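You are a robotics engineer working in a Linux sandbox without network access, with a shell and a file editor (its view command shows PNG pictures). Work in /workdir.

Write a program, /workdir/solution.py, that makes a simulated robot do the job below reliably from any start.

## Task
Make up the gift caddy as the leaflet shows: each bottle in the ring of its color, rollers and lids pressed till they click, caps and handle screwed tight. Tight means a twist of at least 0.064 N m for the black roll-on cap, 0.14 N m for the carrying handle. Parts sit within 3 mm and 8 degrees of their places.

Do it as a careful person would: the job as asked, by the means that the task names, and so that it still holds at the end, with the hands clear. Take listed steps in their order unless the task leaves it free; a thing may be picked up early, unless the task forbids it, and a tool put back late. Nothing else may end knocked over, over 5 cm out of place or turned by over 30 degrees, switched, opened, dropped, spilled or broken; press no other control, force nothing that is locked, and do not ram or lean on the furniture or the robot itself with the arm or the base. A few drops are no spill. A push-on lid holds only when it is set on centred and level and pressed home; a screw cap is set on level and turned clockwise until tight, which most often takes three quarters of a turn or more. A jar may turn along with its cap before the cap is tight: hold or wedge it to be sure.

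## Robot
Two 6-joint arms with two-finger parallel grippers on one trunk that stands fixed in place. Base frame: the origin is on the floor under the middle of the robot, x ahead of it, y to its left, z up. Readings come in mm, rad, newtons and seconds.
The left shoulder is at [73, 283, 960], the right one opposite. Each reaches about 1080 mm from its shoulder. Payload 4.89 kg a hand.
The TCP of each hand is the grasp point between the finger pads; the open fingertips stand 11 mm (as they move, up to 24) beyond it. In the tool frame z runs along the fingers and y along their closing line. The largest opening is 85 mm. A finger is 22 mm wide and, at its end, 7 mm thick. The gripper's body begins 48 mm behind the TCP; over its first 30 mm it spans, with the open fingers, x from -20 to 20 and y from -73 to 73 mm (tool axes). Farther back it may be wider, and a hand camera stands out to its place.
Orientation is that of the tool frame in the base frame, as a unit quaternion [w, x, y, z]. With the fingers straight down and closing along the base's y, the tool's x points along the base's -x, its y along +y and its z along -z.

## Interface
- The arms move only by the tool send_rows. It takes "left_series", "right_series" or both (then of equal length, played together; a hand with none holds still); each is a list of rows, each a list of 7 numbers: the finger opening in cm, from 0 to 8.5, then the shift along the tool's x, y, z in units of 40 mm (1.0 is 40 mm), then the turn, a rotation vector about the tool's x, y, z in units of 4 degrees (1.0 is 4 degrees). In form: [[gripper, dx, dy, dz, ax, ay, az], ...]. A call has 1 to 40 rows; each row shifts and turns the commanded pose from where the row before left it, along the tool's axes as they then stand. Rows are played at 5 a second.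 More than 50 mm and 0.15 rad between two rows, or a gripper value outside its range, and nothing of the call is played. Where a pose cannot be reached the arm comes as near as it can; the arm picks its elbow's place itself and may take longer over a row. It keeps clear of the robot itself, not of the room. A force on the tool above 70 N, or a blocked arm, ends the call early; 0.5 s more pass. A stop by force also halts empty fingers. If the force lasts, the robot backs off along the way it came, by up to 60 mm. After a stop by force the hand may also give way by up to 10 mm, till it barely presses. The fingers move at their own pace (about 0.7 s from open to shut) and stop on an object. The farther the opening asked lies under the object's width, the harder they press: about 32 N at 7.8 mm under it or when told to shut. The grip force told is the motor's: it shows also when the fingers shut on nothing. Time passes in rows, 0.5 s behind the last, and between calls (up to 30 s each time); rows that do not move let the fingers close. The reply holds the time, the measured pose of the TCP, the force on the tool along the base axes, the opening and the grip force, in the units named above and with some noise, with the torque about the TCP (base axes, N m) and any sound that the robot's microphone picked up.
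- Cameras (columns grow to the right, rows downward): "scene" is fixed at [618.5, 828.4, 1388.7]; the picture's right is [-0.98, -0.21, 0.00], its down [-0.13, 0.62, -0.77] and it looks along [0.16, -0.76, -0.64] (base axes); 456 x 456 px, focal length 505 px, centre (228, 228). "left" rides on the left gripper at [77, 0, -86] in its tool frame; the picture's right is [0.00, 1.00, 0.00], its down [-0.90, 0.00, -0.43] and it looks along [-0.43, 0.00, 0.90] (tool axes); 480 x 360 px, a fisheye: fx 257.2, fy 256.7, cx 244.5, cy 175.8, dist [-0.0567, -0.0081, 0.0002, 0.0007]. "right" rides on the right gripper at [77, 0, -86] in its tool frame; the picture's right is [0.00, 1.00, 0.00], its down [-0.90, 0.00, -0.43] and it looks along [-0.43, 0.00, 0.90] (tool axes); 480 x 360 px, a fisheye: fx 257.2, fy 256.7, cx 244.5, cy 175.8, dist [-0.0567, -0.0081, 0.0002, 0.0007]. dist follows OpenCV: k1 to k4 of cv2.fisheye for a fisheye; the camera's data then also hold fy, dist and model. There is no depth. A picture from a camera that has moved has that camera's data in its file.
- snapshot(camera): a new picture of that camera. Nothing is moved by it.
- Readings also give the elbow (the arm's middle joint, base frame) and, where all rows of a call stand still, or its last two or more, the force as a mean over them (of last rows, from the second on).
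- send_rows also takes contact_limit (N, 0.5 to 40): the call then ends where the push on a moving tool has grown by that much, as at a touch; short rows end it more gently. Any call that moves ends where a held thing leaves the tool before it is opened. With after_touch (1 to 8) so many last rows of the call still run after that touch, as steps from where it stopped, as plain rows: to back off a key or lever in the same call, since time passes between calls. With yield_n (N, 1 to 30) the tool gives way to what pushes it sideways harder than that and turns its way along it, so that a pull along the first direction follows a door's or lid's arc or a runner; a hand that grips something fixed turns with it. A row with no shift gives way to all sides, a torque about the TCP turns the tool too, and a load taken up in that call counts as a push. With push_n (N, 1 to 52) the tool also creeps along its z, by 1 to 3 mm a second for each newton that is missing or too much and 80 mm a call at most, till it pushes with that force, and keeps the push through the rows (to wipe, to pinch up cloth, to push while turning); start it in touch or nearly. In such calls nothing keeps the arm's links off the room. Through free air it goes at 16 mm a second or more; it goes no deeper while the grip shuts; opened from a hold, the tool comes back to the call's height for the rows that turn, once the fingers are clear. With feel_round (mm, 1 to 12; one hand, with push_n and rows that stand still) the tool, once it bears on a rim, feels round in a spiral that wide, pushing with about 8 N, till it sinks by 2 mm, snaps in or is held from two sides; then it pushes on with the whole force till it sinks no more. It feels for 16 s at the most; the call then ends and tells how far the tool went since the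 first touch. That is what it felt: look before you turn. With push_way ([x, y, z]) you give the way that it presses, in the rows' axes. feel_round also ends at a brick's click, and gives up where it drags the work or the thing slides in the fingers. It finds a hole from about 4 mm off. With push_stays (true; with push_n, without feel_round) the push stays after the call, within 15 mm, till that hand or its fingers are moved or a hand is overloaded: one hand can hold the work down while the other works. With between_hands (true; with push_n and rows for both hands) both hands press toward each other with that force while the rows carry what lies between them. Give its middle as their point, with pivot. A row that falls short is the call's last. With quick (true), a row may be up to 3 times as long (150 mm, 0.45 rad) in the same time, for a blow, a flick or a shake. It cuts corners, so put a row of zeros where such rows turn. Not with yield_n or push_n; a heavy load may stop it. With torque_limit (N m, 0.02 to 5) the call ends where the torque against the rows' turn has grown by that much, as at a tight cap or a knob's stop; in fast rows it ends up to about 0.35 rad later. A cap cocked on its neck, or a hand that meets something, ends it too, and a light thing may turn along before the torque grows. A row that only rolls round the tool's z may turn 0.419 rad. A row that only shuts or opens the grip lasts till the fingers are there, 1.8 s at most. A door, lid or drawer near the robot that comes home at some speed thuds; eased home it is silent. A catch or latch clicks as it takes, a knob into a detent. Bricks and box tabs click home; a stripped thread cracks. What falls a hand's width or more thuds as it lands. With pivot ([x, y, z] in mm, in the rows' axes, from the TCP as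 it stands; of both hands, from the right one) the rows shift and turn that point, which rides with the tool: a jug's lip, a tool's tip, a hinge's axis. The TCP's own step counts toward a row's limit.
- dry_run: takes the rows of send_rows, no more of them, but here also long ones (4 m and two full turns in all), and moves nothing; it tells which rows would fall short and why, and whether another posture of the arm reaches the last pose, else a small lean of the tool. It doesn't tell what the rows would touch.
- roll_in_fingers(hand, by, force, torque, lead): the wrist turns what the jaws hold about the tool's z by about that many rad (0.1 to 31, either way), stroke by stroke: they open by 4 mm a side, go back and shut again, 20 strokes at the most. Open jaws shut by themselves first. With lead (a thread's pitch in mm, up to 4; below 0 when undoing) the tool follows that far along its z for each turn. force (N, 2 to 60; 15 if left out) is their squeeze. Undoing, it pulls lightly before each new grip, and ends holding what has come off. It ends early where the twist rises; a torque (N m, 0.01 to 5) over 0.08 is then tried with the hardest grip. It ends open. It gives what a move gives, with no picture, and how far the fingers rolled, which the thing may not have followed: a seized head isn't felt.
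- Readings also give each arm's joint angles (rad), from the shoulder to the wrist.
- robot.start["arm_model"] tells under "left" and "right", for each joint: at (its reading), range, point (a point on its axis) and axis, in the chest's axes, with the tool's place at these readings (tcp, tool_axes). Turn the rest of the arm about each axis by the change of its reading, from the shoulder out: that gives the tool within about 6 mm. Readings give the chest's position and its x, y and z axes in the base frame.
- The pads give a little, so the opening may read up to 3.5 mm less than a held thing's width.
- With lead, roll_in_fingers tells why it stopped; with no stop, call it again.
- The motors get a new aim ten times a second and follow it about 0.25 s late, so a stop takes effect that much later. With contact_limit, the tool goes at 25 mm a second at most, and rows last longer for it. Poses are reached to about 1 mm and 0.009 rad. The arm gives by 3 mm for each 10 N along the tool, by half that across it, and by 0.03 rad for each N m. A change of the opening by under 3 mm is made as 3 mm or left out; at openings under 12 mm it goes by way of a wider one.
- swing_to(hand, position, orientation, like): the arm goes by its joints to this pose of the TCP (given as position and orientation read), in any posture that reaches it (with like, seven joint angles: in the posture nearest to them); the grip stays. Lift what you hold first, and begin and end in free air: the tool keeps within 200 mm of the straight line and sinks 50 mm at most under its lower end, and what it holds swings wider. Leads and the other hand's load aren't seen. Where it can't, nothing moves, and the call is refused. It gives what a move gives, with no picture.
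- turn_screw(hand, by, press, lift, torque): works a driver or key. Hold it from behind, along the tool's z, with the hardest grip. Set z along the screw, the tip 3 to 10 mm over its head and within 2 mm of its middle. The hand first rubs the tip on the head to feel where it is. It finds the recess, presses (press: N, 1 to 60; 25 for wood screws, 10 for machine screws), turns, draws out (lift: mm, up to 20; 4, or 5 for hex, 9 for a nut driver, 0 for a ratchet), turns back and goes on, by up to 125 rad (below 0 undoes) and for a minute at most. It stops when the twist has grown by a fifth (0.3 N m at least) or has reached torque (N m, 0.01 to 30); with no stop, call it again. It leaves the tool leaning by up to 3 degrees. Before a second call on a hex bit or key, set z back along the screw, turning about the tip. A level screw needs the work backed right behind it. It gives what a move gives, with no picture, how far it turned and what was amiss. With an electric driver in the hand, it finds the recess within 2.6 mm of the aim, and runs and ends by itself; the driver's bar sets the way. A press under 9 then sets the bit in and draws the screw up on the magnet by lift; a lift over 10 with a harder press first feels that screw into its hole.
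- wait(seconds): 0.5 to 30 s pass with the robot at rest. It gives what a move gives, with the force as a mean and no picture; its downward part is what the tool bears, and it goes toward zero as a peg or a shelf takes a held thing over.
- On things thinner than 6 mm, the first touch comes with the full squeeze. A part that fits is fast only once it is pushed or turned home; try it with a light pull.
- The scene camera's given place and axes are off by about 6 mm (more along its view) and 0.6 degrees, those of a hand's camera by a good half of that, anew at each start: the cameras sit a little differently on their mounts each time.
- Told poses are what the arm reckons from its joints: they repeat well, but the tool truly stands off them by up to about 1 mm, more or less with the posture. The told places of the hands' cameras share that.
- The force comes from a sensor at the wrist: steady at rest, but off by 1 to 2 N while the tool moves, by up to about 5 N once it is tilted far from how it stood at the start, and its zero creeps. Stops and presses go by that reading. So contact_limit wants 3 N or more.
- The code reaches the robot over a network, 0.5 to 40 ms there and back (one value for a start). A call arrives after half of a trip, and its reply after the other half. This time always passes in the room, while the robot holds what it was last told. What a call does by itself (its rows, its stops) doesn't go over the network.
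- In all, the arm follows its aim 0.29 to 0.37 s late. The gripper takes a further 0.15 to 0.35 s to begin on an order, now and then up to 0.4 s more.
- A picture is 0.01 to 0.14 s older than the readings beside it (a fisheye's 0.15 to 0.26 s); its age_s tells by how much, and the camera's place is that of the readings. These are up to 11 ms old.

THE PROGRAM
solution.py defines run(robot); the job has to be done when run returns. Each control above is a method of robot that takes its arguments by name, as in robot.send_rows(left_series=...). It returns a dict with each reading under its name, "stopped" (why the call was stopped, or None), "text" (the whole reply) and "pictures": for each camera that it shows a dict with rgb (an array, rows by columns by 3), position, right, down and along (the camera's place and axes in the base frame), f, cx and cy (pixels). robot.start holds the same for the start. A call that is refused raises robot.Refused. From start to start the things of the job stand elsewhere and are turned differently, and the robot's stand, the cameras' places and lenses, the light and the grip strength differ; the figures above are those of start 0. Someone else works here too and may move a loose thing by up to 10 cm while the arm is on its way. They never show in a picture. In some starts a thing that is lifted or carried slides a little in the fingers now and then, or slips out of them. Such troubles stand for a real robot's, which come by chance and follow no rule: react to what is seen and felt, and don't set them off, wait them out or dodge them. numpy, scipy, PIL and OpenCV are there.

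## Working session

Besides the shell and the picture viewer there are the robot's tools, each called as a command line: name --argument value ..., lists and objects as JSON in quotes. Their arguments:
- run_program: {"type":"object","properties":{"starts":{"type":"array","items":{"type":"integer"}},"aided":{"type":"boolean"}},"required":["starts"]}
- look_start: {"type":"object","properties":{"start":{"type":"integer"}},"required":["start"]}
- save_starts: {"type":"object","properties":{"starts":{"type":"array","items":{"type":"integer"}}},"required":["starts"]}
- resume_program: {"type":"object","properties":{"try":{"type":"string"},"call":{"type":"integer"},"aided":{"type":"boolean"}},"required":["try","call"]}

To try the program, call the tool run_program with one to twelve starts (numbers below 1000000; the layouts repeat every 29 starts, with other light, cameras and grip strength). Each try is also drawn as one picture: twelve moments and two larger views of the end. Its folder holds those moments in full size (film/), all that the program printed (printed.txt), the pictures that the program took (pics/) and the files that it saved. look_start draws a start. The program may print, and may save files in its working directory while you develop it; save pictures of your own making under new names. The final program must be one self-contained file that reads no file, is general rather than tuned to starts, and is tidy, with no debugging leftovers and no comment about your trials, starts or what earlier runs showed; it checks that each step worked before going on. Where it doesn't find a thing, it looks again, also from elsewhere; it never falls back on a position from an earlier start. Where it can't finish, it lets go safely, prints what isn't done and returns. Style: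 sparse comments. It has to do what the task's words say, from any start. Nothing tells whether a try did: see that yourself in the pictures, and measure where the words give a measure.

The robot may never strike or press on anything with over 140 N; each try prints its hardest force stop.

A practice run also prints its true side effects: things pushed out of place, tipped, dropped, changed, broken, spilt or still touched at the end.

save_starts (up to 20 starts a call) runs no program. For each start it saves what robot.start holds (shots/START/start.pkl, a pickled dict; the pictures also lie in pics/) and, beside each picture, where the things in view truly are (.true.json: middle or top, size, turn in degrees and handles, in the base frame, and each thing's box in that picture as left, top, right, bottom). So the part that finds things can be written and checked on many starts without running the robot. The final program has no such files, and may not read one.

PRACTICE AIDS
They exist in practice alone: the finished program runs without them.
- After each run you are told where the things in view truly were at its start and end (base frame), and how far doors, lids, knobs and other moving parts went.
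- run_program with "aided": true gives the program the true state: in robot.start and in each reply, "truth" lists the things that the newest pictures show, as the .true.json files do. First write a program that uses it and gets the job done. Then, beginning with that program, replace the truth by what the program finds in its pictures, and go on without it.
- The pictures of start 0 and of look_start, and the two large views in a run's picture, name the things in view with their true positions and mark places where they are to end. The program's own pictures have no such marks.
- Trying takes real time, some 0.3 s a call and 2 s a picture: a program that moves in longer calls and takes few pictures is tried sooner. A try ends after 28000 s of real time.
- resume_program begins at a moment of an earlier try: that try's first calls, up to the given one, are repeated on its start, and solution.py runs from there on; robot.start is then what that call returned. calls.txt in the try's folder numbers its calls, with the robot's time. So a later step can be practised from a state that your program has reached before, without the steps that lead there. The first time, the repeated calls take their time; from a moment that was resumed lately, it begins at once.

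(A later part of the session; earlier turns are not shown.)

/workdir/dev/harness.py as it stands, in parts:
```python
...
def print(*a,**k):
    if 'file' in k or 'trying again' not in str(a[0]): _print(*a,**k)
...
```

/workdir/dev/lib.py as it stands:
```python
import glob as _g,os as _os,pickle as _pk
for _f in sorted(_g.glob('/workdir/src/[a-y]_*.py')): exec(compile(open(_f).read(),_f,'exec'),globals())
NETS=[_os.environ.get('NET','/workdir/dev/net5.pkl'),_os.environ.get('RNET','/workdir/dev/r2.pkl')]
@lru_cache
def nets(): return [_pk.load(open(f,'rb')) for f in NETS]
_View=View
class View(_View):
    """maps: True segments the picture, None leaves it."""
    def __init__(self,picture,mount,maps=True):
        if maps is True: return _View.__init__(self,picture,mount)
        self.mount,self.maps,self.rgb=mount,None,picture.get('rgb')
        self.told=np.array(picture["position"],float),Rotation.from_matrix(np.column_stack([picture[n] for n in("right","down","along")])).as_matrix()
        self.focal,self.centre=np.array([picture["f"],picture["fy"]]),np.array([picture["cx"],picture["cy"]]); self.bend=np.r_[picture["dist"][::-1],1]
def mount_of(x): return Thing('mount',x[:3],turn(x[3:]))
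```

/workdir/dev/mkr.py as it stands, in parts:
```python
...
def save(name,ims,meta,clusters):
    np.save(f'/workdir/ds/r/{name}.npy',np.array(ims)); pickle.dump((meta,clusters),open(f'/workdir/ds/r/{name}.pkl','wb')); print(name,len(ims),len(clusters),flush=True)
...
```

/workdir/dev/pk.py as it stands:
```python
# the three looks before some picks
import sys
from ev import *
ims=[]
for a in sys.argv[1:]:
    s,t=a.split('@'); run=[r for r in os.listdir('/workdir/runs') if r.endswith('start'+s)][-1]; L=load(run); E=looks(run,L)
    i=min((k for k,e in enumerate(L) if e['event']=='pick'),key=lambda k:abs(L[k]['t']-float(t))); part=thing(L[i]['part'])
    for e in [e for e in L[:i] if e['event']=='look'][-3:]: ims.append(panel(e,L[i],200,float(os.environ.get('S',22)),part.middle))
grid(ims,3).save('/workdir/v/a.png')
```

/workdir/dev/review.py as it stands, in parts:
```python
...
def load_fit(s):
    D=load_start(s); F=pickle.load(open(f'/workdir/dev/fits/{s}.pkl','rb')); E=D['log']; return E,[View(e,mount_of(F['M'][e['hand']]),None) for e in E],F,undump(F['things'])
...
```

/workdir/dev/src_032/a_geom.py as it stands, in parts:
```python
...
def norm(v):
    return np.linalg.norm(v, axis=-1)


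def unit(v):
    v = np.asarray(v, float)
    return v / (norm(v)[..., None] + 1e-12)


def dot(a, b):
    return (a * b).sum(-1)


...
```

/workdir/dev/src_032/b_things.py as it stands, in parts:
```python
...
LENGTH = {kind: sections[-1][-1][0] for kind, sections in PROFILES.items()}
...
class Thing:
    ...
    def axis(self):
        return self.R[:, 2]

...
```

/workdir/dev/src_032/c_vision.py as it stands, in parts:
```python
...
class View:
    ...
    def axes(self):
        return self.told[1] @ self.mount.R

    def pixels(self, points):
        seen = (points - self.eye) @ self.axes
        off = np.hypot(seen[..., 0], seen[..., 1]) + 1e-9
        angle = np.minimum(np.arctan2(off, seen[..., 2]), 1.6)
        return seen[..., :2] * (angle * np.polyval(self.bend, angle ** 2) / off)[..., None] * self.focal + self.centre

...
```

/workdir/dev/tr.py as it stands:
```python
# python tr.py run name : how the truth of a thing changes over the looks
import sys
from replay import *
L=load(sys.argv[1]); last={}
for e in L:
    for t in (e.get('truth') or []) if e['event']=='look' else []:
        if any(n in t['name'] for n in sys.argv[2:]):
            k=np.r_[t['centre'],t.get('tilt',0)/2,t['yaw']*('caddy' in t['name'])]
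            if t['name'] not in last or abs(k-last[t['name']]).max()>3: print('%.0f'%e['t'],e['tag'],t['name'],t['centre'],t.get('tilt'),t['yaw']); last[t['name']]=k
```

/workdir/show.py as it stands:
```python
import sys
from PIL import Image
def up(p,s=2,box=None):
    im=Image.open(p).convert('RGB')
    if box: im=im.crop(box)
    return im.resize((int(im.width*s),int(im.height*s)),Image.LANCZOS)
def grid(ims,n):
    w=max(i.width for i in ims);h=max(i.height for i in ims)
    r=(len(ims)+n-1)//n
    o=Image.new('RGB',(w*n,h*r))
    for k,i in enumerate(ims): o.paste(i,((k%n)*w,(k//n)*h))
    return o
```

```bash
cd /workdir/dev; cat mk2.py; cat label.py | head -90; cat showds.py
```

```text
# labels for the pictures of aided runs
from refine import *
import replay,copy,time
from replay import load,looks,thing,rgb_of
NAMES={'bottle':'bottle','pot':'pot','dipper':'dipper','roller':'roller','cap':'cap','lid':'lid','handle':'handle'}
COL={'lavender':'lavender','tea':'green','rose':'rose','citrus':'citrus'}
def axis_at(t,az): return heading(np.float64(az))*np.sin(rad(t))+UP*np.cos(rad(t))
def to_frame(v,p,R):
    u=copy.copy(v); u.told=((v.told[0]-p)@R,R.T@v.told[1]); return u
def from_frame(t,p,R): return t.moved(p+R@t.p,R@t.R)
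def ang(a,b): return np.degrees(np.arccos(np.clip(a@b,-1,1)))
def label_run(run,most=190,verbose=True):
    L=load(run); E=looks(run,L); lay=int(run.split('start')[1])%29; sv=[e for e in L if e['event']=='survey']
    if not sv: return []
    M0=sv[0]['model']; F=pickle.load(open(f'/workdir/dev/fits/{58+lay}.pkl','rb')) if lay<28 else None
    clean=undump(F['things']) if F else []
    table=F['table'] if F else (round((M0['bounds']['p'][1,0]-M0['bounds']['half'][1,0]-593)/50)*50+593,round((M0['bounds']['p'][2,1]+M0['bounds']['half'][2,1]+643)/50)*50-643)
    grasp=0
    for e in L:
        grasp+=e['event']=='pick'; e['grasp']=grasp
    keep=[]
    for e in E:
        if e['tag']=='survey': e['model']=M0
        e['sig']=np.r_[e['position'],100*np.array(e['along']),e['state'][OTHER[e['hand']]+'_position']]
        if all(o['grasp']!=e['grasp'] or norm(o['sig']-e['sig'])>6 for o in keep): keep.append(e)
    rng=np.random.default_rng(0)
    def worth(e):
        ld=[a[0] for a in e['model']['loads'].values() if a]
        return rng.random()+.6*bool(ld)+.5*any(k in('roller','handle','dipper') for k in ld)+.2*(e['tag']=='survey')+.3*(e['tag']=='screw')
    ids=sorted(np.argsort([-worth(e) for e in keep])[:most]); E=[keep[i] for i in ids]
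    V=[]; clusters=[]; caddy=thing(M0['caddy'])
    fixed=[t for t in clean if t.kind not in PARTS and t.kind!='caddy'] or [*map(thing,M0['boards']),thing(M0['leaflet'])]
    for e in E:
        e['rgb']=rgb_of(e); v=View(e,Thing('mount',*M0['mounts'][e['hand']])); V.append(v); m=e['model']; st=e['state']
        v.img=(np.sqrt(cv2.GaussianBlur(e['rgb'].astype(np.float32),(0,0),.5)/255+.01)*1.5).astype(np.float16)
        e['tool']={h:pose_of(st,h) for h in HANDS}; items=[]; c=thing(m['caddy'])
        tc=[t for t in e['truth'] if 'caddy' in t['name']]; e['bad']=False
        def fits(c): return norm(c.p[:2]-tc[0]['centre'][:2])<2.2 and abs((np.degrees(azimuth(c.R[:,0]))-tc[0]['yaw']+180)%360-180)<1.3
        if not tc or fits(c): caddy=c if tc else caddy
        elif not fits(caddy): caddy=Thing('caddy',[*tc[0]['centre'][:2],740],turn(UP*rad(tc[0]['yaw'])))
        e['caddy']=caddy=caddy.moved([*caddy.p[:2],740],caddy.R)
        loads={h:from_frame(thing(a),*e['tool'][h]) for h,a in m['loads'].items() if a and st[h+'_grasp_force']>8}
        sc=Scene(0); sc.caddy=caddy; sc.seated={Site(*k):x for k,x in m['seated'].items()}
        model=[(t,h) for h,t in loads.items()]+[(thing(a),None) for a in m['loose']]+[(sc.seat(k),None) for k in sc.seated]
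        for t in e['truth']:
            k=t['name'].split()[-1]
            if k not in PARTS: continue
            it=dict(kind=k,c=np.array(t['centre']),tilt=t['tilt'],yaw=t['yaw'],colour=COL.get(t['name'].split()[0]) if k=='bottle' else None,hand=None,guess=None,true=True)
            near=[x for x in model if x[0].kind==k and norm(x[0].middle-it['c'])<(14+LENGTH[k]/4 if x[1] else 9)]
            if near: x=min(near,key=lambda x:norm(x[0].middle-it['c'])); model.remove(x); it['guess'],it['hand']=x
            items.append(it)
        for t,h in model:
            if sum(i['kind']==t.kind for i in items)<COUNT[t.kind]:
                items.append(dict(kind=t.kind,c=t.middle,tilt=tilt(t),yaw=None,colour=t.colour if t.kind=='bottle' else None,hand=h,guess=t,true=False,cut=len(e['truth'])>=16 and t.kind in('cap','lid','handle')))
        for it in items:
            p,R=it['frame']=e['tool'][it['hand']] if it['hand'] else (np.zeros(3),np.eye(3)); it['lc']=(it['c']-p)@R; it['e']=e; it['v']=v
            for C in clusters:
                a=C[0]
                if a['kind']==it['kind'] and a['hand']==it['hand'] and norm(np.mean([x['lc'] for x in C[-5:]],0)-it['lc'])<(2.6 if it['hand'] else 1.5) and (a['e']['grasp']==e['grasp'] if it['hand'] else abs(a['tilt']-it['tilt'])<4 and (it['tilt']<5 or it['tilt']>175 or not(a['true'] and it['true']) or abs((a['yaw']-it['yaw']+180)%360-180)<5)):
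                    C.append(it); break
            else: clusters.append([it])
        e['items']=items
    def compose(e):
        return [e['caddy'],*fixed,*[it['thing'] for it in e['items'] if it.get('thing')]]
    # first poses
    for C in clusters:
        a=([x for x in C if x['true']] or C)[0]; k=a['kind']; T=[x for x in C if x['true']] or C; c=np.mean([x['lc'] for x in T],0); R=a['frame'][1]
        same=[t for t in clean if t.kind==k and not a['hand'] and norm(t.middle-c)<(1.6 if a['true'] else 5) and (abs(tilt(t)-a['tilt'])<7 or not a['true'])]
        if same and a['true'] and 80<a['tilt']<100 and abs(np.sin(azimuth(same[0].axis)-rad(a['yaw'])))<.97: same=[]
        if same: opts=[same[0].moved(same[0].p,same[0].R)]
        elif not a['true']: opts=[cand(k,c,a['guess'].axis@R)]
        elif a['tilt']<1.5 and not a['hand'] or a['tilt']>178.5: opts=[cand(k,c,axis_at(180*(a['tilt']>90),0)@R)]
        else:
            A=[axis_at(a['tilt'],z)@R for z in (rad(a['yaw'])+np.array([1,-1])*np.pi/2 if abs(a['tilt']-90)<3 else np.arange(72)*np.pi/36)]
            miss=[np.sqrt(np.mean([(ang(x['frame'][1]@u,UP)-x['tilt'])**2 for x in T]))+(max(abs(u[1])-.03,0)*20*(abs(a['guess'].axis@R[:,1])<.1)+.03*ang(u,a['guess'].axis@R) if a['hand'] else 0) for u in A]
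            opts=[]
            for i in np.argsort(miss):
                if miss[i]<min(miss)+2.5 and all(ang(A[i],o.axis)>14 for o in opts): opts.append(cand(k,c,A[i]))
        if a['hand'] and abs(opts[0].axis[1])<.1:
            for o in opts: o.p[1]-=o.middle[1]
        C[0]['opts']=opts; C[0]['clean']=bool(same); C[0]['c0']=c
        for x in C: x['thing']=from_frame(opts[0],*x['frame']); x['thing'].colour=x['colour']
    # cameras, by what stands still
    for e,v in zip(E,V):
        still=[t for t in [e['caddy'],*fixed,*[it['thing'] for it in e['items'] if not it['hand'] and it['kind'] in('pot','lid','cap','bottle')]] if t.kind!='leaflet' and dot(unit(t.middle-v.eye),v.axes[:,2])>.4]
        old=v.eye,v.axes; m0=v.mount; v.mount=m0.moved(m0.p,m0.R); still=[t.moved(t.p,t.R) for t in still]
        adjust({v.mount:slack(.5,.002),**{t:slack((.4,.4,.05),1e-4,.004) for t in still}},[(t,v) for t in still],(4,3,2))
        dR=v.axes@old[1].T; p,R=e['tool'][e['hand']]; e['tool'][e['hand']]=(v.eye+dR@(p-old[0]),dR@R); e['shift']=v.eye-old[0]
        for it in e['items']:
            if it['hand']: it['frame']=e['tool'][it['hand']]
        e['things']={id(t):t for t in still}
    def occlude(e,v):
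        C=Canvas(v)
        for t in compose(e):
            for P in SHAPES[t.kind][0].pieces: C.draw(P,t.p,t.R,1)
        v.depth=C.z.astype(np.float16); C.c[:]=0
        for h in HANDS:
            for P in gripper(min(max(e['state'][h+'_gripper_width'],0),85.3)): C.draw(P,*e['tool'][h],2,cache=False)
        v.robot=cv2.dilate((C.c==2).astype(np.uint8),np.ones((5,5)))>0
    for e,v in zip(E,V): occlude(e,v)
    class W:
        def __init__(s,v): s.__dict__=dict(v.__dict__); s.img=v.img.astype(np.float32); s.depth=v.depth.astype(np.float32)
    WV=type('WV',(W,View),{})
    for C in clusters:
        a=C[0]; k=a['kind']; true=any(x['true'] for x in C)
        vs=[WV(u) for u in near_views(a['opts'][0],[to_frame(x['v'],*x['frame']) for x in C if not a['hand'] or x['e']['hand']==a['hand']],8)]
        if a['hand']: vs=vs[:4]
        best=a['opts'][0]; a['score']=None
        if vs:
            level=not a['hand'] and (abs(best.axis[2])>.9999 or abs(best.axis[2])<.02)
            prior=slack((.9,.3,.9) if a['hand'] else .15 if a['clean'] else .3 if true else 1,(1e-3 if level else .006 if a['clean'] else .012 if LENGTH[k]>60 else .03),.03 if level else None)/4*len(vs)
            opts=[pfit(o,vs,prior*(1 if len(a['opts'])==1 else np.r_[1,1,1,.3,.3,.3]),(4,3,2,2,1.5)) for o in a['opts'][:10]]
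            best=max(opts,key=lambda o:pscore(o,vs)+(len(opts)>1)*.5*merit(o,vs)+.03*(o is opts[0])); a['score']=pscore(best,vs); a['agree']=agreement(best,vs)
        a['best']=best
        for x in C:
            t=x['thing']=from_frame(best,*x['frame']); t.colour=x['colour']; x['cluster']=a
            if x['hand'] and x['hand']!=x['e']['hand'] and near_views(t,[x['v']]): pfit(t,[WV(x['v'])],slack(.5,.004),(3,2,2,1.5)); x['moved']=t.middle-from_frame(best,*x['frame']).middle
    out=[]
    for e,v in zip(E,V):
        off=set()
        for it in e['items']:
            t=it['thing']; a=it['cluster']
            if not it['true']:
                if not it['cut']:
                    C=Canvas(v); [C.draw(P,t.p,t.R,1) for P in SHAPES[t.kind][0].pieces]; n=((C.c>0)&(C.z<v.depth+1)&~v.robot).sum()
                    if n>400: it['thing']=None; off.add(t.kind)
                elif not a['clean'] and a['score'] is not None and a['score']<.12 and a['agree']<.3: off.add(t.kind); e['bad']=bool(it['hand'])
        off|={k for k in('cap','lid','handle') if len(e['truth'])>=16 and sum(i['kind']==k for i in e['items'])<COUNT[k]}
        h=e['hand']; o=OTHER[h]; far=e['tool'][o]; mv=[it['moved'] for it in e['items'] if 'moved' in it]
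        code=render(e,v,compose(e),table,own=e['tool'][h],far=(far[0]+sum(mv),far[1]))
        e['code']=code; e['off']=tuple(off); v.img=v.depth=v.robot=v.maps=None
        if not e['bad']: out.append(e)
    if verbose: print(run,len(out),'pictures; shift rms',np.std([e['shift'] for e in E],0).round(2),'off',sum(bool(e['off']) for e in out),'held',' '.join('%s%.2f'%(C[0]['kind'][0],C[0]['score'] or 0) for C in clusters if C[0]['hand']),flush=True)
    for e,v in zip(E,V): e['view']=v
    return out
def weight(e):
    ld=[a[0] for a in e['model']['loads'].values() if a]; return 1+.5*bool(ld)+.7*any(k in('roller','handle') for k in ld)
if __name__=='__main__':
    for run in sys.argv[2:]:
        t=time.time(); out=label_run(run)
        if out:
            pack(f'/workdir/ds/{sys.argv[1]}/{run}',[(e['rgb'],e['code'],e['off'],weight(e)) for e in out])
            pickle.dump([dict(file=e['file'],tag=e['tag'],hand=e['hand'],view=(e['view'].told,e['view'].mount.p,e['view'].mount.R),tool=e['tool'],caddy=dump([e['caddy']])[0],things=[(*dump([i['thing']])[0],i['hand'],i['true']) for i in e['items'] if i['thing']]) for e in out],open(f'/workdir/ds/{sys.argv[1]}/{run}.info','wb'))
        print('%.0fs'%(time.time()-t),flush=True)
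from data import *
from lib import *
from scipy.spatial import ConvexHull
CH={n:i for i,n in enumerate(CHANNELS)}; NC=len(CHANNELS); IGN=1<<30
def bits(*n): return sum(1<<CH[k] for k in n)
_rays={}
def cam_rays(v):
    k=(tuple(v.focal),tuple(v.centre))
    if k not in _rays:
        uv=np.stack(np.meshgrid(np.arange(480),np.arange(360)),-1); _rays[k]=(v.rays(uv)@v.axes).astype(np.float32)
    return _rays[k]@v.axes.T.astype(np.float32)
_pl={}
def planes(P,cache=True):
    k=P.tobytes()
    if k not in _pl or not cache:
        if np.ptp(P[:,2])<1e-6: P=np.vstack([P,P-[0,0,.01]])
        e=np.unique(np.round(ConvexHull(P).equations,6),axis=0).astype(np.float32)
        if not cache: return e
        _pl[k]=e
    return _pl[k]
class Canvas:
    def __init__(s,v): s.v=v; s.D=cam_rays(v); s.z=np.full((360,480),1e5,np.float32); s.c=np.zeros((360,480),np.int32)
    def cast(s,P,p,R,cache=True):
        W=P@R.T+p; v=s.v
        if np.ptp(W,axis=0).max()>60 and len(W)<40: W=(W[:,None,None]+(W[None,:,None]-W[:,None,None])*np.linspace(0,1,9)[:,None]).reshape(-1,3)
        if (unit(W-v.eye)@v.axes[:,2]).max()<.3 and norm(W-v.eye).min()>np.ptp(W,axis=0).max(): return None
        uv=v.pixels(W); lo=np.clip(np.floor(uv.min(0))-6,0,[480,360]).astype(int); hi=np.clip(np.ceil(uv.max(0))+7,0,[480,360]).astype(int)
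        if (hi<=lo).any(): return None
        roi=np.s_[lo[1]:hi[1],lo[0]:hi[0]]; E=planes(P,cache); n=(E[:,:3]@R.T).astype(np.float32); d=(E[:,3]+n@(v.eye-p)).astype(np.float32)
        a=s.D[roi]@n.T; a[abs(a)<1e-9]=1e-9; t=-d/a
        t0=np.where(a<0,t,-1e9).max(-1); t1=np.where(a>0,t,1e9).min(-1)
        return roi,np.where((t0<=t1)&(t0>0),t0,np.inf)
    def draw(s,P,p,R,code,bias=0,cache=True):
        r=s.cast(P,p,R,cache)
        if r is None: return
        roi,t=r; t=t-bias; m=t<s.z[roi]; s.z[roi][m]=t[m]; s.c[roi][m]=code
    def thing(s,t):
        S=SHAPES[t.kind]; base=bits(S[0].channel)
        for k,pt in enumerate(S):
            for i,P in enumerate(pt.pieces):
                ch=pt.channel
                if ch=='colour': ch=t.colour if t.kind=='bottle' else COLOURS[i]
                code=base|bits(ch)
                if t.kind=='caddy' and k>1: code|=bits('face')
                if t.kind=='caddy' and k==3 and i<4: code|=bits(COLOURS[i])
                if pt.facing and np.ptp(P[:,2])<1e-6 and pt.facing*dot(s.v.eye-t.at(P.mean(0)),t.axis)<=0: continue
                s.draw(P,t.p,t.R,code,.05*k)
def prism(circles,x):
    a=np.arange(10)*np.pi/5; return np.array([(sx*x,y+r*np.cos(b),z+r*np.sin(b)) for y,z,r in circles for b in (a if r else [0]) for sx in(-1,1)])
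def gripper(w):
    h,t=w/2,fingertip(w); sw=0.58-np.arcsin((h-5.7)/57.5); kn=(30.6+32.5*np.cos(sw),-83.3+32.5*np.sin(sw))
    f=[np.array([(sx*x,h+y,t+z) for sx in(-1,1) for x,z in PAD_OUTLINE for y in(.3,7.3)]),prism([(h+7,t-7,3),(h+8,t-44,6.5),(h+9,t-28,5)],7),
       prism([(h+7.5,t-44.5,6),(h+25.5,t-51,6)],7),prism([(h+25.5,t-51,6.5),(*kn,6.5)],13),prism([(h+7.5,t-44.5,6.5),(13.2,-77.3,6.5)],19),prism([(*kn,6),(30.6,-83.3,7)],8)]
    return f+[P*[1,-1,1] for P in f]+[prism([(-12,-54,0),(12,-54,0),(-22,-62,0),(22,-62,0),(-38,-90,0),(38,-90,0)],20),prism([(-20,-80,0),(20,-80,0),(-30,-140,0),(30,-140,0)],30)]
def pose_of(st,h): return np.array(st[h+'_position']),Rotation.from_quat(st[h+'_orientation'],scalar_first=True).as_matrix()
ARMS={h:Arm(pickle.load(open('/workdir/shots/0/start.pkl','rb')),h) for h in HANDS}
def render(e,v,things,table,width=None,own=None,far=None):
    """Bit codes for each pixel; IGN marks unknown pixels."""
    C=Canvas(v); rgb=e['rgb']; h=e['hand']; st=e['state']
    D=C.D; t=(TABLE-v.eye[2])/np.minimum(D[...,2],-1e-6); X=v.eye+D*t[...,None].astype(np.float32)
    on=(X[...,0]>table[0])&(X[...,0]<table[0]+TSIZE[0])&(X[...,1]>table[1])&(X[...,1]<table[1]+TSIZE[1])
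    f=cv2.blur(rgb,(3,3)).astype(np.float32)+4
    teal=(f[...,1]>1.17*f[...,0])&(X[...,0]>table[0]+230)&(X[...,1]<table[1]+260)
    teal=cv2.morphologyEx(teal.astype(np.uint8),cv2.MORPH_CLOSE,np.ones((7,7)))>0
    C.z[on]=t[on]; C.c[on&~teal]=bits('table')
    for th in things: C.thing(th)
    scene=C.c.copy(); p,R=own or pose_of(st,h); w=width or min(max(st[h+'_gripper_width'],0),85.3)
    G=Canvas.__new__(Canvas); G.v,G.D,G.z,G.c=v,D,np.full_like(C.z,1e5),np.zeros_like(C.c)
    GP=gripper(w)
    for P in (GP[0],GP[6],GP[1],GP[7]): G.draw(P,p,R,bits('robot'),cache=False)
    padpix=(G.c>0).astype(np.uint8)
    for P in GP: G.draw(P,p,R,bits('robot'),cache=False)
    for pad in pads(p,R,w):
        G.draw(SHAPES['pad'][0].pieces[0],pad.p,pad.R,bits('robot','face'),.4)
    g=(G.c>0); front=G.z<C.z; u=g.astype(np.uint8); K=lambda n:cv2.getStructuringElement(cv2.MORPH_ELLIPSE,(n,n))
    near=C.z<norm(p-v.eye)+25
    band=(cv2.dilate(u,K(21))>0)&~(cv2.erode(u,K(11))>0)&~near
    tipzone=norm(unit(D)-unit(p+R@[0,w/2+3,fingertip(w)-12]-v.eye))<.2; tipzone|=norm(unit(D)-unit(p+R@[0,-w/2-3,fingertip(w)-12]-v.eye))<.2
    tipzone&=~(cv2.dilate((g&(padpix==0)).astype(np.uint8),K(5))>0)|(abs(D@R[:,1].astype(np.float32)-dot(p-v.eye,R[:,1])/norm(p-v.eye))<(w/2+8)/120)
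    lum=f.mean(2); darkness=np.median(lum[g]) if g.any() else 40
    bg=np.percentile(lum[(scene==bits('table'))&~g],50) if ((scene==bits('table'))&~g).sum()>500 else 150
    dark=lum<darkness+.28*(bg-darkness)
    out=np.where(g&front,G.c,scene)
    clear=((scene&bits('table','board'))>0)|(scene==0)&on
    gd=cv2.dilate(u,K(21))>0
    padcore=(G.z<1e4)&tipzone
    out[band&clear&dark&~g&~tipzone]=bits('robot'); m=band&clear&~dark&g&~padcore; out[m]=scene[m]
    out[band&~clear&~(padcore|tipzone&~g)]|=IGN
    uv=np.stack(np.meshgrid(np.arange(480),np.arange(360)),-1); black=(norm(uv-v.centre)>250)&(cv2.blur(rgb,(3,3)).max(2)<22)|(norm(uv-v.centre)>263)
    out[black]=bits('robot'); out[(cv2.dilate(black.astype(np.uint8),K(7))>0)&~black]|=IGN
# python showds.py dir/run cond n cols
from label import *
from show import grid
f='/workdir/ds/'+sys.argv[1]; A=np.load(f+'.npy',mmap_mode='r'); meta=pickle.load(open(f+'.pkl','rb')); info=pickle.load(open(f+'.info','rb'))
cond=eval('lambda tag,own,far,kinds:'+sys.argv[2]); ims=[]
I=[i for i,x in enumerate(info) if cond(x['tag'],[t[0] for t in x['things'] if t[4]==x['hand']],[t[0] for t in x['things'] if t[4]==OTHER[x['hand']]],None)]
n=int(sys.argv[3]); I=[I[int(k)] for k in np.linspace(0,len(I)-1,min(n,len(I)))]
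for i in I:
    a=np.array(A[i]); m=meta[i]; lut=(m['y'].astype(np.int64)<<np.arange(NC)).sum(1)|np.where(m['wt'].max(1)==0,IGN,0)
    im=overlay(np.ascontiguousarray(a[...,:3]),lut[a[...,3]].astype(np.int32),2,skip=('table',))
    im=im[90:570,240:720] if len(sys.argv)<6 else im
    im=np.ascontiguousarray(im); cv2.putText(im,str(i),(2,14),0,.5,(255,255,255),1); ims.append(Image.fromarray(im))
grid(ims,int(sys.argv[4])).save('/workdir/v/a.png')
```

```bash
cd /workdir/runs; grep -v '#' 032_start132/log.txt | head -62 | cut -c1-170; echo ======; awk '$1>=520 && $1<=1500' 032_start131/log.txt | grep -v '#' | grep -v stroke | head -70 | cut -c1-170
```

```text
  59.9 survey [730.94, -63.26, 738.95] {'bottle': 4, 'roller': 4, 'cap': 4, 'pot': 3, 'lid': 3, 'dipper': 1, 'handle': 1} [('bottle board', array([808., 226.])), ('pot bo
  59.9 -- lavender bottle (-84, 46) real 116 cpu 13
  79.2 pick left bottle [950.2, 210.1, 777.0] [-0.0, -0.0, 1.0] lean 15 open 44
  90.2  got 25.8
  98.5  gauge dp [0.14, 0.05, 0.22] da 0.0 target [-0.44, 0.31] agree [0.51, 0.64, 0.96, 0.96]
 101.5  gauge dp [-0.17, -0.0, -0.05] da 0.0 target [0.13, -0.42] agree [0.62, 0.62, 0.96, 0.95]
 114.3  confirm bottle [-0.5, 0.65, 0.34] tilt 0.4 agree 0.67 merit 1.27
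 114.3 -- lavender bottle (-84, 46) real 193 cpu 16
 114.3 -- green bottle (-28, 46) real 193 cpu 16
 127.0 TROUBLE the bottle is not where it was
 132.6 -- green bottle (-28, 46) real 214 cpu 17
 158.5 pick left bottle [837.0, 447.8, 753.0] [-0.66, 0.75, 0.0] lean 45 open 44
 167.5  got 25.5
 191.7  gauge dp [0.0, 0.0, 0.0] da 0.0 target [-0.12, 0.41] agree [0.12, 0.13, 0.68, 0.91]
 194.8  gauge dp [0.0, 0.0, 0.0] da 0.0 target [-0.06, 0.06] agree [0.25, 0.15, 0.71, 0.89]
 270.2 TROUBLE the bottle does not find its seat
 275.6 -- green bottle (-28, 46) real 577 cpu 27
 278.7  gauge dp [0.0, 0.0, 0.0] da 0.0 target [0.37, 0.21] agree [0.16, 0.1, 0.65, 0.9]
 281.8  gauge dp [0.0, 0.0, 0.0] da 0.0 target [-0.01, -0.01] agree [0.24, 0.06, 0.69, 0.9]
 429.4 TROUBLE the bottle does not find its seat
 434.8 -- green bottle (-28, 46) real 906 cpu 28
 457.2 put down [810.0, 420.0, 777.0] [0.0, 0.0, 1.0]
 457.2 -- rose bottle (28, 46) real 948 cpu 32
 468.4 pick left bottle [954.0, 147.4, 777.0] [-0.0, -0.0, 1.0] lean 15 open 44
 478.8  got 25.8
 484.6  gauge dp [-0.05, 0.03, 0.3] da 0.1 target [0.91, -0.24] agree [0.63, 0.63, 0.95, 0.89]
 487.8  gauge dp [-0.03, 0.03, 0.04] da 0.0 target [0.03, -0.21] agree [0.66, 0.66, 0.92, 0.91]
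 500.6  confirm bottle [-0.15, 0.96, 0.19] tilt 1.0 agree 0.61 merit 1.23
 500.6 -- rose bottle (28, 46) real 1013 cpu 34
 500.6 -- citrus bottle (84, 46) real 1013 cpu 34
 517.8 pick left bottle [975.7, 255.1, 753.0] [1.0, -0.06, 0.0] lean 0 open 44
 528.6  got 25.5
 549.9 put down [890.0, 30.0, 753.0] [-0.0, -1.0, 0.0]
 549.9 -- citrus bottle (84, 46) real 1088 cpu 45
 566.9 pick right bottle [885.6, 29.2, 753.0] [0.0, -1.0, 0.0] lean 45 open 44
 577.2  got 25.5
 588.1  gauge dp [-0.0, 0.03, 0.09] da 0.0 target [0.21, -0.25] agree [0.65, 0.64, 0.89, 0.89]
 591.2  gauge dp [0.18, 0.06, 0.13] da 0.1 target [-0.03, -0.22] agree [0.62, 0.57, 0.89, 0.88]
 604.0  confirm bottle [0.07, -0.48, -0.18] tilt 0.6 agree 0.72 merit 1.28
 604.0 -- citrus bottle (84, 46) real 1164 cpu 47
 604.0 -- green bottle (-28, 46) real 1164 cpu 47
 614.9 pick left bottle [807.9, 412.4, 777.0] [0.0, -0.0, 1.0] lean 0 open 44
 625.3  got 25.8
 634.1  gauge dp [0.09, 0.03, 0.04] da 0.1 target [-0.2, -0.06] agree [0.66, 0.72, 0.86, 0.81]
 637.2  gauge dp [-0.01, -0.01, 0.17] da 0.0 target [0.07, 0.1] agree [0.56, 0.61, 0.85, 0.78]
 650.0  confirm bottle [-0.53, -0.04, -0.27] tilt 0.1 agree 0.65 merit 1.24
 650.0 -- green bottle (-28, 46) real 1219 cpu 49
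 650.0 -- lavender roller (-84, 46) real 1219 cpu 49
 661.3 pick left roller [847.8, 277.6, 758.0] [-0.06, -1.0, 0.0] lean 15 open 26
 671.3  got 16.0
 680.6  gauge dp [0.08, 0.03, 0.27] da 0.0 target [-0.15, 0.01] agree [0.79, 0.82, 0.72, 0.81]
 683.8  gauge dp [-0.2, 0.06, 0.45] da 0.0 target [-0.36, 0.24] agree [0.83, 0.42, 0.67, 0.81]
 695.7  confirm roller [0.19, 0.26, -1.63] tilt 2.5 agree 0.87 merit 1.14
 695.7 -- lavender roller (-84, 46) real 1272 cpu 52
 722.1 -- green roller (-28, 46) real 1299 cpu 52
 742.9 pick right roller [733.1, 141.2, 764.2] [-0.01, -0.01, 1.0] lean 1 open 34
 753.1  got 16.0
 761.0  gauge dp [0.06, -0.01, 0.05] da 0.0 target [-0.04, -0.22] agree [0.84, 0.02, 0.84, 0.79]
 764.2  gauge dp [0.09, -0.01, 0.08] da 0.0 target [-0.33, -0.07] agree [0.86, 0.24, 0.85, 0.78]
 776.2  confirm roller [0.39, 0.12, -1.28] tilt 2.1 agree 0.88 merit 1.29
 776.2 -- green roller (-28, 46) real 1363 cpu 60
 793.3 -- rose roller (28, 46) real 1383 cpu 60
======
 529.2 pick left roller [876.2, 369.7, 748.0] [-0.55, -0.84, -0.0] lean 45 open 34
 539.1  got 16.0
 541.9 TROUBLE the roller slipped out of the fingers
 547.1 -- lavender roller (-84, 46) real 936 cpu 70
 632.5 pick left roller [766.6, 305.3, 758.0] [0.88, 0.47, -0.0] lean 15 open 34
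 642.2  got 15.6
 651.4  gauge dp [-0.38, 0.04, 0.12] da 0.0 target [0.04, 0.49] agree [0.8, 0.38, 0.75, 0.92]
 654.3  gauge dp [-0.22, 0.04, -0.14] da 0.0 target [-0.06, 0.61] agree [0.83, 0.05, 0.83, 0.91]
 665.6  confirm roller [-0.34, 0.24, -1.86] tilt 1.6 agree 0.67 merit 0.84
 665.6 -- lavender roller (-84, 46) real 1110 cpu 79
 690.2 -- green roller (-28, 46) real 1141 cpu 79
 711.4 pick left roller [751.6, 205.8, 758.0] [0.76, -0.65, -0.0] lean 0 open 41
 721.7  got 21.6
 745.3 put down [690.0, 390.0, 748.0] [0.0, 1.0, 0.0]
 745.3 -- green roller (-28, 46) real 1213 cpu 95
 759.1 pick left roller [688.8, 390.1, 748.0] [-0.1, 0.99, -0.0] lean 45 open 34
 768.7  got 16.0
 779.0  gauge dp [0.12, 0.03, 0.44] da 0.1 target [-0.02, -0.46] agree [0.79, 0.72, 0.81, 0.92]
 782.1  gauge dp [-0.15, 0.03, -0.09] da 0.1 target [0.24, -0.03] agree [0.78, 0.73, 0.8, 0.91]
 853.4 TROUBLE the roller does not find its seat
 858.6 -- green roller (-28, 46) real 1354 cpu 98
 861.5  gauge dp [0.3, 0.01, 0.45] da 0.0 target [-0.21, -0.07] agree [0.77, 0.72, 0.82, 0.9]
 864.6  gauge dp [0.19, 0.01, -0.05] da 0.0 target [0.26, 0.29] agree [0.81, 0.78, 0.82, 0.91]
1004.2 TROUBLE the roller does not find its seat
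1009.4 -- rose roller (28, 46) real 1561 cpu 100
1029.3 put down [710.0, 50.0, 751.0] [0.0, 0.0, 1.0]
1029.3 -- rose roller (28, 46) real 1590 cpu 105
1044.5 pick right roller [710.0, 50.4, 751.0] [-0.0, -0.0, 1.0] lean 0 open 34
1054.1  got 16.0
1061.8  gauge dp [-0.07, 0.0, 0.06] da 0.0 target [0.15, -0.2] agree [0.85, 0.07, 0.83, 0.83]
1065.0  gauge dp [0.34, -0.01, 0.17] da 0.0 target [0.11, 0.12] agree [0.86, 0.41, 0.85, 0.83]
1076.5  confirm roller [-0.69, -0.32, -0.25] tilt 1.6 agree 0.84 merit 1.23
1076.5 -- rose roller (28, 46) real 1645 cpu 108
1094.8 -- citrus roller (84, 46) real 1670 cpu 109
1104.9 pick left cap [776.2, 111.4, 765.5] [0.0, -0.0, 1.0] lean 0 open 43.6
1115.4  got 25.6
1130.3 put down [800.0, 190.0, 766.0] [0.0, 0.0, 1.0]
1130.3 -- citrus roller (84, 46) real 1717 cpu 110
1152.5 pick left roller [809.1, 100.1, 749.4] [-0.69, -0.26, -0.67] lean 8 open 40
1162.5  got 20.4
1184.7 put down [690.0, 390.0, 748.0] [0.0, 1.0, 0.0]
1184.7 -- citrus roller (84, 46) real 1800 cpu 126
1200.5 pick left roller [688.9, 387.2, 748.0] [-0.16, 0.99, 0.0] lean 45 open 34
1210.1  got 16.0
1221.2  gauge dp [-0.2, 0.03, 0.22] da 0.0 target [-0.21, 0.24] agree [0.73, 0.82, 0.78, 0.7]
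1224.2  gauge dp [-0.13, 0.03, 0.01] da 0.0 target [-0.58, -0.49] agree [0.69, 0.84, 0.81, 0.68]
1235.5  confirm roller [0.4, -0.84, -1.19] tilt 1.5 agree 0.91 merit 1.36
1235.5 -- citrus roller (84, 46) real 1875 cpu 128
1261.1 -- green roller (-28, 46) real 1911 cpu 128
1261.1 TROUBLE no grasp reaches the roller
1264.0 -- green roller (-28, 46) real 1914 cpu 129
1264.0 TROUBLE no grasp reaches the roller
1266.9 -- green roller (-28, 46) real 1917 cpu 129
1266.9 TROUBLE no grasp reaches the roller
1266.9 -- green roller (-28, 46) real 1918 cpu 129
1266.9 TROUBLE no grasp reaches the roller
1266.9 -- green roller (-28, 46) real 1918 cpu 130
1266.9 TROUBLE no grasp reaches the roller
1266.9 -- green roller (-28, 46) real 1918 cpu 130
1266.9 TROUBLE no grasp reaches the roller
1266.9 -- green roller (-28, 46) real 1918 cpu 130
1266.9 TROUBLE no grasp reaches the roller
1266.9 -- green roller (-28, 46) real 1919 cpu 130
1266.9 TROUBLE no grasp reaches the roller
1266.9 -- green roller (-28, 46) real 1919 cpu 131
1266.9 TROUBLE no grasp reaches the roller
1266.9 -- green roller (-28, 46) real 1919 cpu 131
1266.9 TROUBLE no grasp reaches the roller
1266.9 -- green roller (-28, 46) real 1920 cpu 131
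1266.9 TROUBLE no grasp reaches the roller
```

```bash
cd /workdir/dev; export OPENBLAS_NUM_THREADS=1; python tr.py 032_start131 'tea tree' | head; python tr.py 032_start132 'tea tree' | head -12; awk '$1>=100 && $1<=520' ../runs/032_start131/log.txt | grep -v '#' | cut -c1-150; python evh.py 132@158 127@383 131@250 131@400; S=55 python pk.py 132@158 >/dev/null; cp ../v/a.png ../v/b.png;  python evh.py 132@158 127@383 131@250 131@400
```

```text
2 survey tea tree roll-on bottle [752.0, 401.0, 753.0] 90 0.0
352 insert tea tree roll-on bottle [888.0, -29.0, 826.0] 180 83.0
357 insert tea tree roll-on bottle [885.0, -31.0, 805.0] 180 83.0
369 insert tea tree roll-on bottle [886.0, -31.0, 786.0] 180 83.0
2 survey tea tree roll-on bottle [908.0, 385.0, 753.0] 90 -177.0
127 fetch tea tree roll-on bottle [837.0, 447.0, 753.0] 90 41.0
192 insert tea tree roll-on bottle [779.0, -31.0, 824.0] 5 -101.0
195 insert tea tree roll-on bottle [776.0, -31.0, 802.0] 5 -101.0
279 insert tea tree roll-on bottle [777.0, -29.0, 823.0] 5 -101.0
282 insert tea tree roll-on bottle [777.0, -30.0, 803.0] 5 -101.0
462 fetch tea tree roll-on bottle [808.0, 412.0, 777.0] 0 109.0
634 insert tea tree roll-on bottle [776.0, -31.0, 827.0] 0 66.0
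637 insert tea tree roll-on bottle [776.0, -32.0, 806.0] 0 66.0
650 insert tea tree roll-on bottle [776.0, -32.0, 786.0] 0 67.0
 166.9 pick left bottle [980.0, 259.1, 753.0] [1.0, -0.06, 0.0] lean 15 open 44
 177.4  got 25.6
 200.2 put down [680.0, -50.0, 753.0] [0.71, -0.71, 0.0]
 200.2 -- lavender bottle (-84, 46) real 402 cpu 44
 213.8 TROUBLE the bottle is not where it was
 216.6 -- lavender bottle (-84, 46) real 423 cpu 45
 273.4 pick right bottle [656.5, -134.6, 753.0] [0.16, -0.99, 0.0] lean 45 open 44
 283.7  got 25.6
 293.4  gauge dp [0.41, -0.01, 0.32] da 0.0 target [0.23, 0.6] agree [0.53, 0.51, 0.92, 0.84]
 296.5  gauge dp [0.14, 0.04, 0.12] da 0.0 target [-0.57, 0.72] agree [0.57, 0.67, 0.94, 0.84]
 308.7  confirm bottle [-0.15, 0.05, -0.49] tilt 0.7 agree 0.66 merit 1.21
 308.7 -- lavender bottle (-84, 46) real 565 cpu 49
 308.7 -- green bottle (-28, 46) real 565 cpu 49
 324.5 pick left bottle [751.6, 398.3, 753.0] [-0.0, -1.0, -0.0] lean 30 open 31
 334.6  got 25.6
 351.7  gauge dp [0.0, 0.0, 0.0] da 0.0 target [-0.74, -1.25] agree [0.12, 0.23, 0.61, 0.5]
 357.0  gauge dp [0.0, 0.0, 0.0] da 0.0 target [0.18, -0.18] agree [0.11, 0.25, 0.51, 0.46]
 369.2  confirm bottle [0.52, 0.04, 0.28] tilt 3.4 agree 0.36 merit 0.75
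 369.2 -- green bottle (-28, 46) real 668 cpu 51
 369.2 -- rose bottle (28, 46) real 668 cpu 51
 380.0 pick left bottle [947.0, 211.4, 777.0] [0.0, 0.0, 1.0] lean 15 open 44
 390.1  got 26.0
 397.9  gauge dp [-0.48, -0.05, -0.35] da 0.1 target [0.97, 0.93] agree [0.7, 0.47, 0.89, 0.9]
 400.8  gauge dp [-0.38, -0.0, -0.2] da 0.0 target [0.21, -0.39] agree [0.67, 0.58, 0.89, 0.9]
 413.3  confirm bottle [-0.53, 0.16, 0.24] tilt 0.5 agree 0.56 merit 1.16
 413.3 -- rose bottle (28, 46) real 743 cpu 54
 413.3 -- citrus bottle (84, 46) real 743 cpu 54
 430.9 pick left bottle [981.3, 185.5, 753.0] [1.0, 0.0, 0.0] lean 15 open 44
 441.1  got 25.6
 463.7 put down [680.0, -50.0, 753.0] [0.71, -0.71, 0.0]
 463.7 -- citrus bottle (84, 46) real 820 cpu 67
 480.6 pick right bottle [681.4, -49.5, 753.0] [0.71, -0.7, 0.0] lean 45 open 44
 491.1  got 26.0
 500.4  gauge dp [0.09, -0.01, 0.14] da 0.0 target [-0.1, 0.53] agree [0.6, 0.65, 0.88, 0.85]
 503.4  gauge dp [-0.07, 0.02, 0.22] da 0.0 target [0.22, 0.19] agree [0.56, 0.41, 0.83, 0.85]
 515.6  confirm bottle [-0.34, -0.48, -0.53] tilt 1.0 agree 0.69 merit 1.23
 515.6 -- citrus bottle (84, 46) real 898 cpu 69
 515.6 -- lavender roller (-84, 46) real 898 cpu 69
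```

View /workdir/v/a.png

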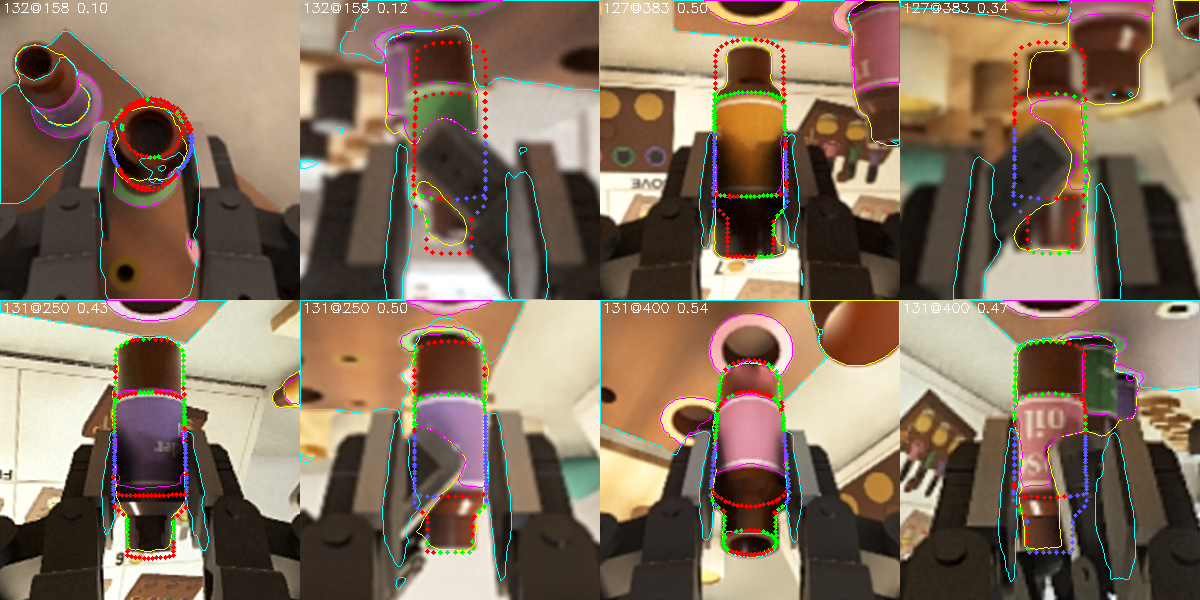

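```bash
cd /workdir/dev; export OPENBLAS_NUM_THREADS=1; cat review.py | head -40; cat mk1.py | head -40; cat > lyb.py <<'E'
# lying bottles of the clean fits, cropped so that the labelled neck points up
from review import load_fit,undump
from replay import *
from show import grid
import sys
kind=sys.argv[1]; ims=[]
for s in range(58,86):
    E,V,F,T=load_fit(s)
    for t in T:
        if t.kind!=kind or abs(t.axis[2])>.8: continue
        c=[(norm(v.eye-t.middle)*(1+2*abs(dot(unit(v.eye-t.middle),t.axis))),i) for i,v in enumerate(V) if dot(unit(t.middle-v.eye),v.axes[:,2])>.85]
        if not c: continue
        i=min(c)[1]; v=V[i]; z=unit(t.middle-v.eye); y=-unit(t.axis-z*dot(t.axis,z)); x=np.cross(y,z); L=LENGTH[kind]*.7
        gy=(np.arange(140)+.5-70)/70*L; gx=(np.arange(70)+.5-35)/70*L
        im=cv2.remap(E[i]['rgb'],v.pixels(t.middle+gx[None,:,None]*x+gy[:,None,None]*y).astype(np.float32),None,cv2.INTER_CUBIC)
        cv2.putText(im,str(s),(2,12),0,.42,(255,255,255),1); ims.append(Image.fromarray(im))
grid(ims,16).save('/workdir/v/a.png'); print(len(ims))
E
python lyb.py bottle
```

```text
from label import *
from show import grid
def undump(L): return [Thing(*a) for a in L]
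def crop(e,v,t,size=110,span=None,draw=True,label=''):
    span=span or (max(LENGTH[t.kind],2*RADIUS[t.kind])*.62+9)
    z=unit(t.middle-v.eye); x=unit(np.cross(v.axes[:,1],z)); y=np.cross(z,x); g=(np.arange(size)+.5-size/2)*2*span/size
    P=t.middle+g[None,:,None]*x+g[:,None,None]*y; im=cv2.remap(e['rgb'],v.pixels(P).astype(np.float32),None,cv2.INTER_CUBIC)
    im=np.ascontiguousarray((255*(im/255.)**.8).astype(np.uint8)); d=norm(t.middle-v.eye)
    for k,part in enumerate(SHAPES[t.kind] if draw else ()):
        if not shows(part,t.p,t.R,v.eye): continue
        Q=outline(t,part,v.eye)[0]-v.eye; uv=np.c_[Q@x,Q@y]/(Q@z)[:,None]*d*size/2/span+size/2-.5
        for u in np.rint(uv).astype(int):
            if 0<=u[0]<size-1 and 0<=u[1]<size-1: im[u[1],u[0]]={'face':(0,255,0),'hollow':(0,0,255),'colour':(255,255,0)}.get(part.channel,(255,0,0))
    cv2.putText(im,label,(1,9),0,.33,(255,255,255),1); return im
def seen_best(t,E,V,T,n=2):
    out=[]
    for e,v in zip(E,V):
        u=v.pixels(t.middle)
        if not(40<u[0]<440 and 25<u[1]<215): continue
        d=norm(t.middle-v.eye); ray=unit(t.middle-v.eye)
        for o in T:
            if o is not t and o.kind in PARTS:
                for f in(.15,.5,.85):
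                    c=o.at([0,0,LENGTH[o.kind]*f])-v.eye
                    if c@ray<norm(t.middle-v.eye) and norm(c-ray*(c@ray))<RADIUS[o.kind]+4: d+=60
        out.append((d,e,v))
    return [(e,v) for _,e,v in sorted(out,key=lambda a:a[0])[:n]]
def load_fit(s):
    D=load_start(s); F=pickle.load(open(f'/workdir/dev/fits/{s}.pkl','rb')); E=D['log']; return E,[View(e,mount_of(F['M'][e['hand']]),None) for e in E],F,undump(F['things'])
if __name__=='__main__':
    cond=eval('lambda t,src,s,i:'+sys.argv[1]); size=int(sys.argv[2]); n=int(sys.argv[3]); cols=int(sys.argv[4]); ims=[]
    for s in range(58,86):
        E,V,F,T=load_fit(s)
        for i,(t,src) in enumerate(zip(T,F['src'])):
            if t.kind in PARTS and cond(t,src,s,i):
                ims.append(Image.fromarray(np.hstack([crop(e,v,t,size,label=f'{s}.{i}'*(k==0)) for k,(e,v) in enumerate(seen_best(t,E,V,T,n))])))
    print(len(ims)); grid(ims,cols).save('/workdir/v/a.png')
from review import *
for s in range(58+int(sys.argv[1]),86,2):
    E,V,F,T=load_fit(s); pack(f'/workdir/ds/a/{s}',[(e['rgb'],render(e,v,T,F['table']),(),1) for e,v in zip(E,V)])
29
```

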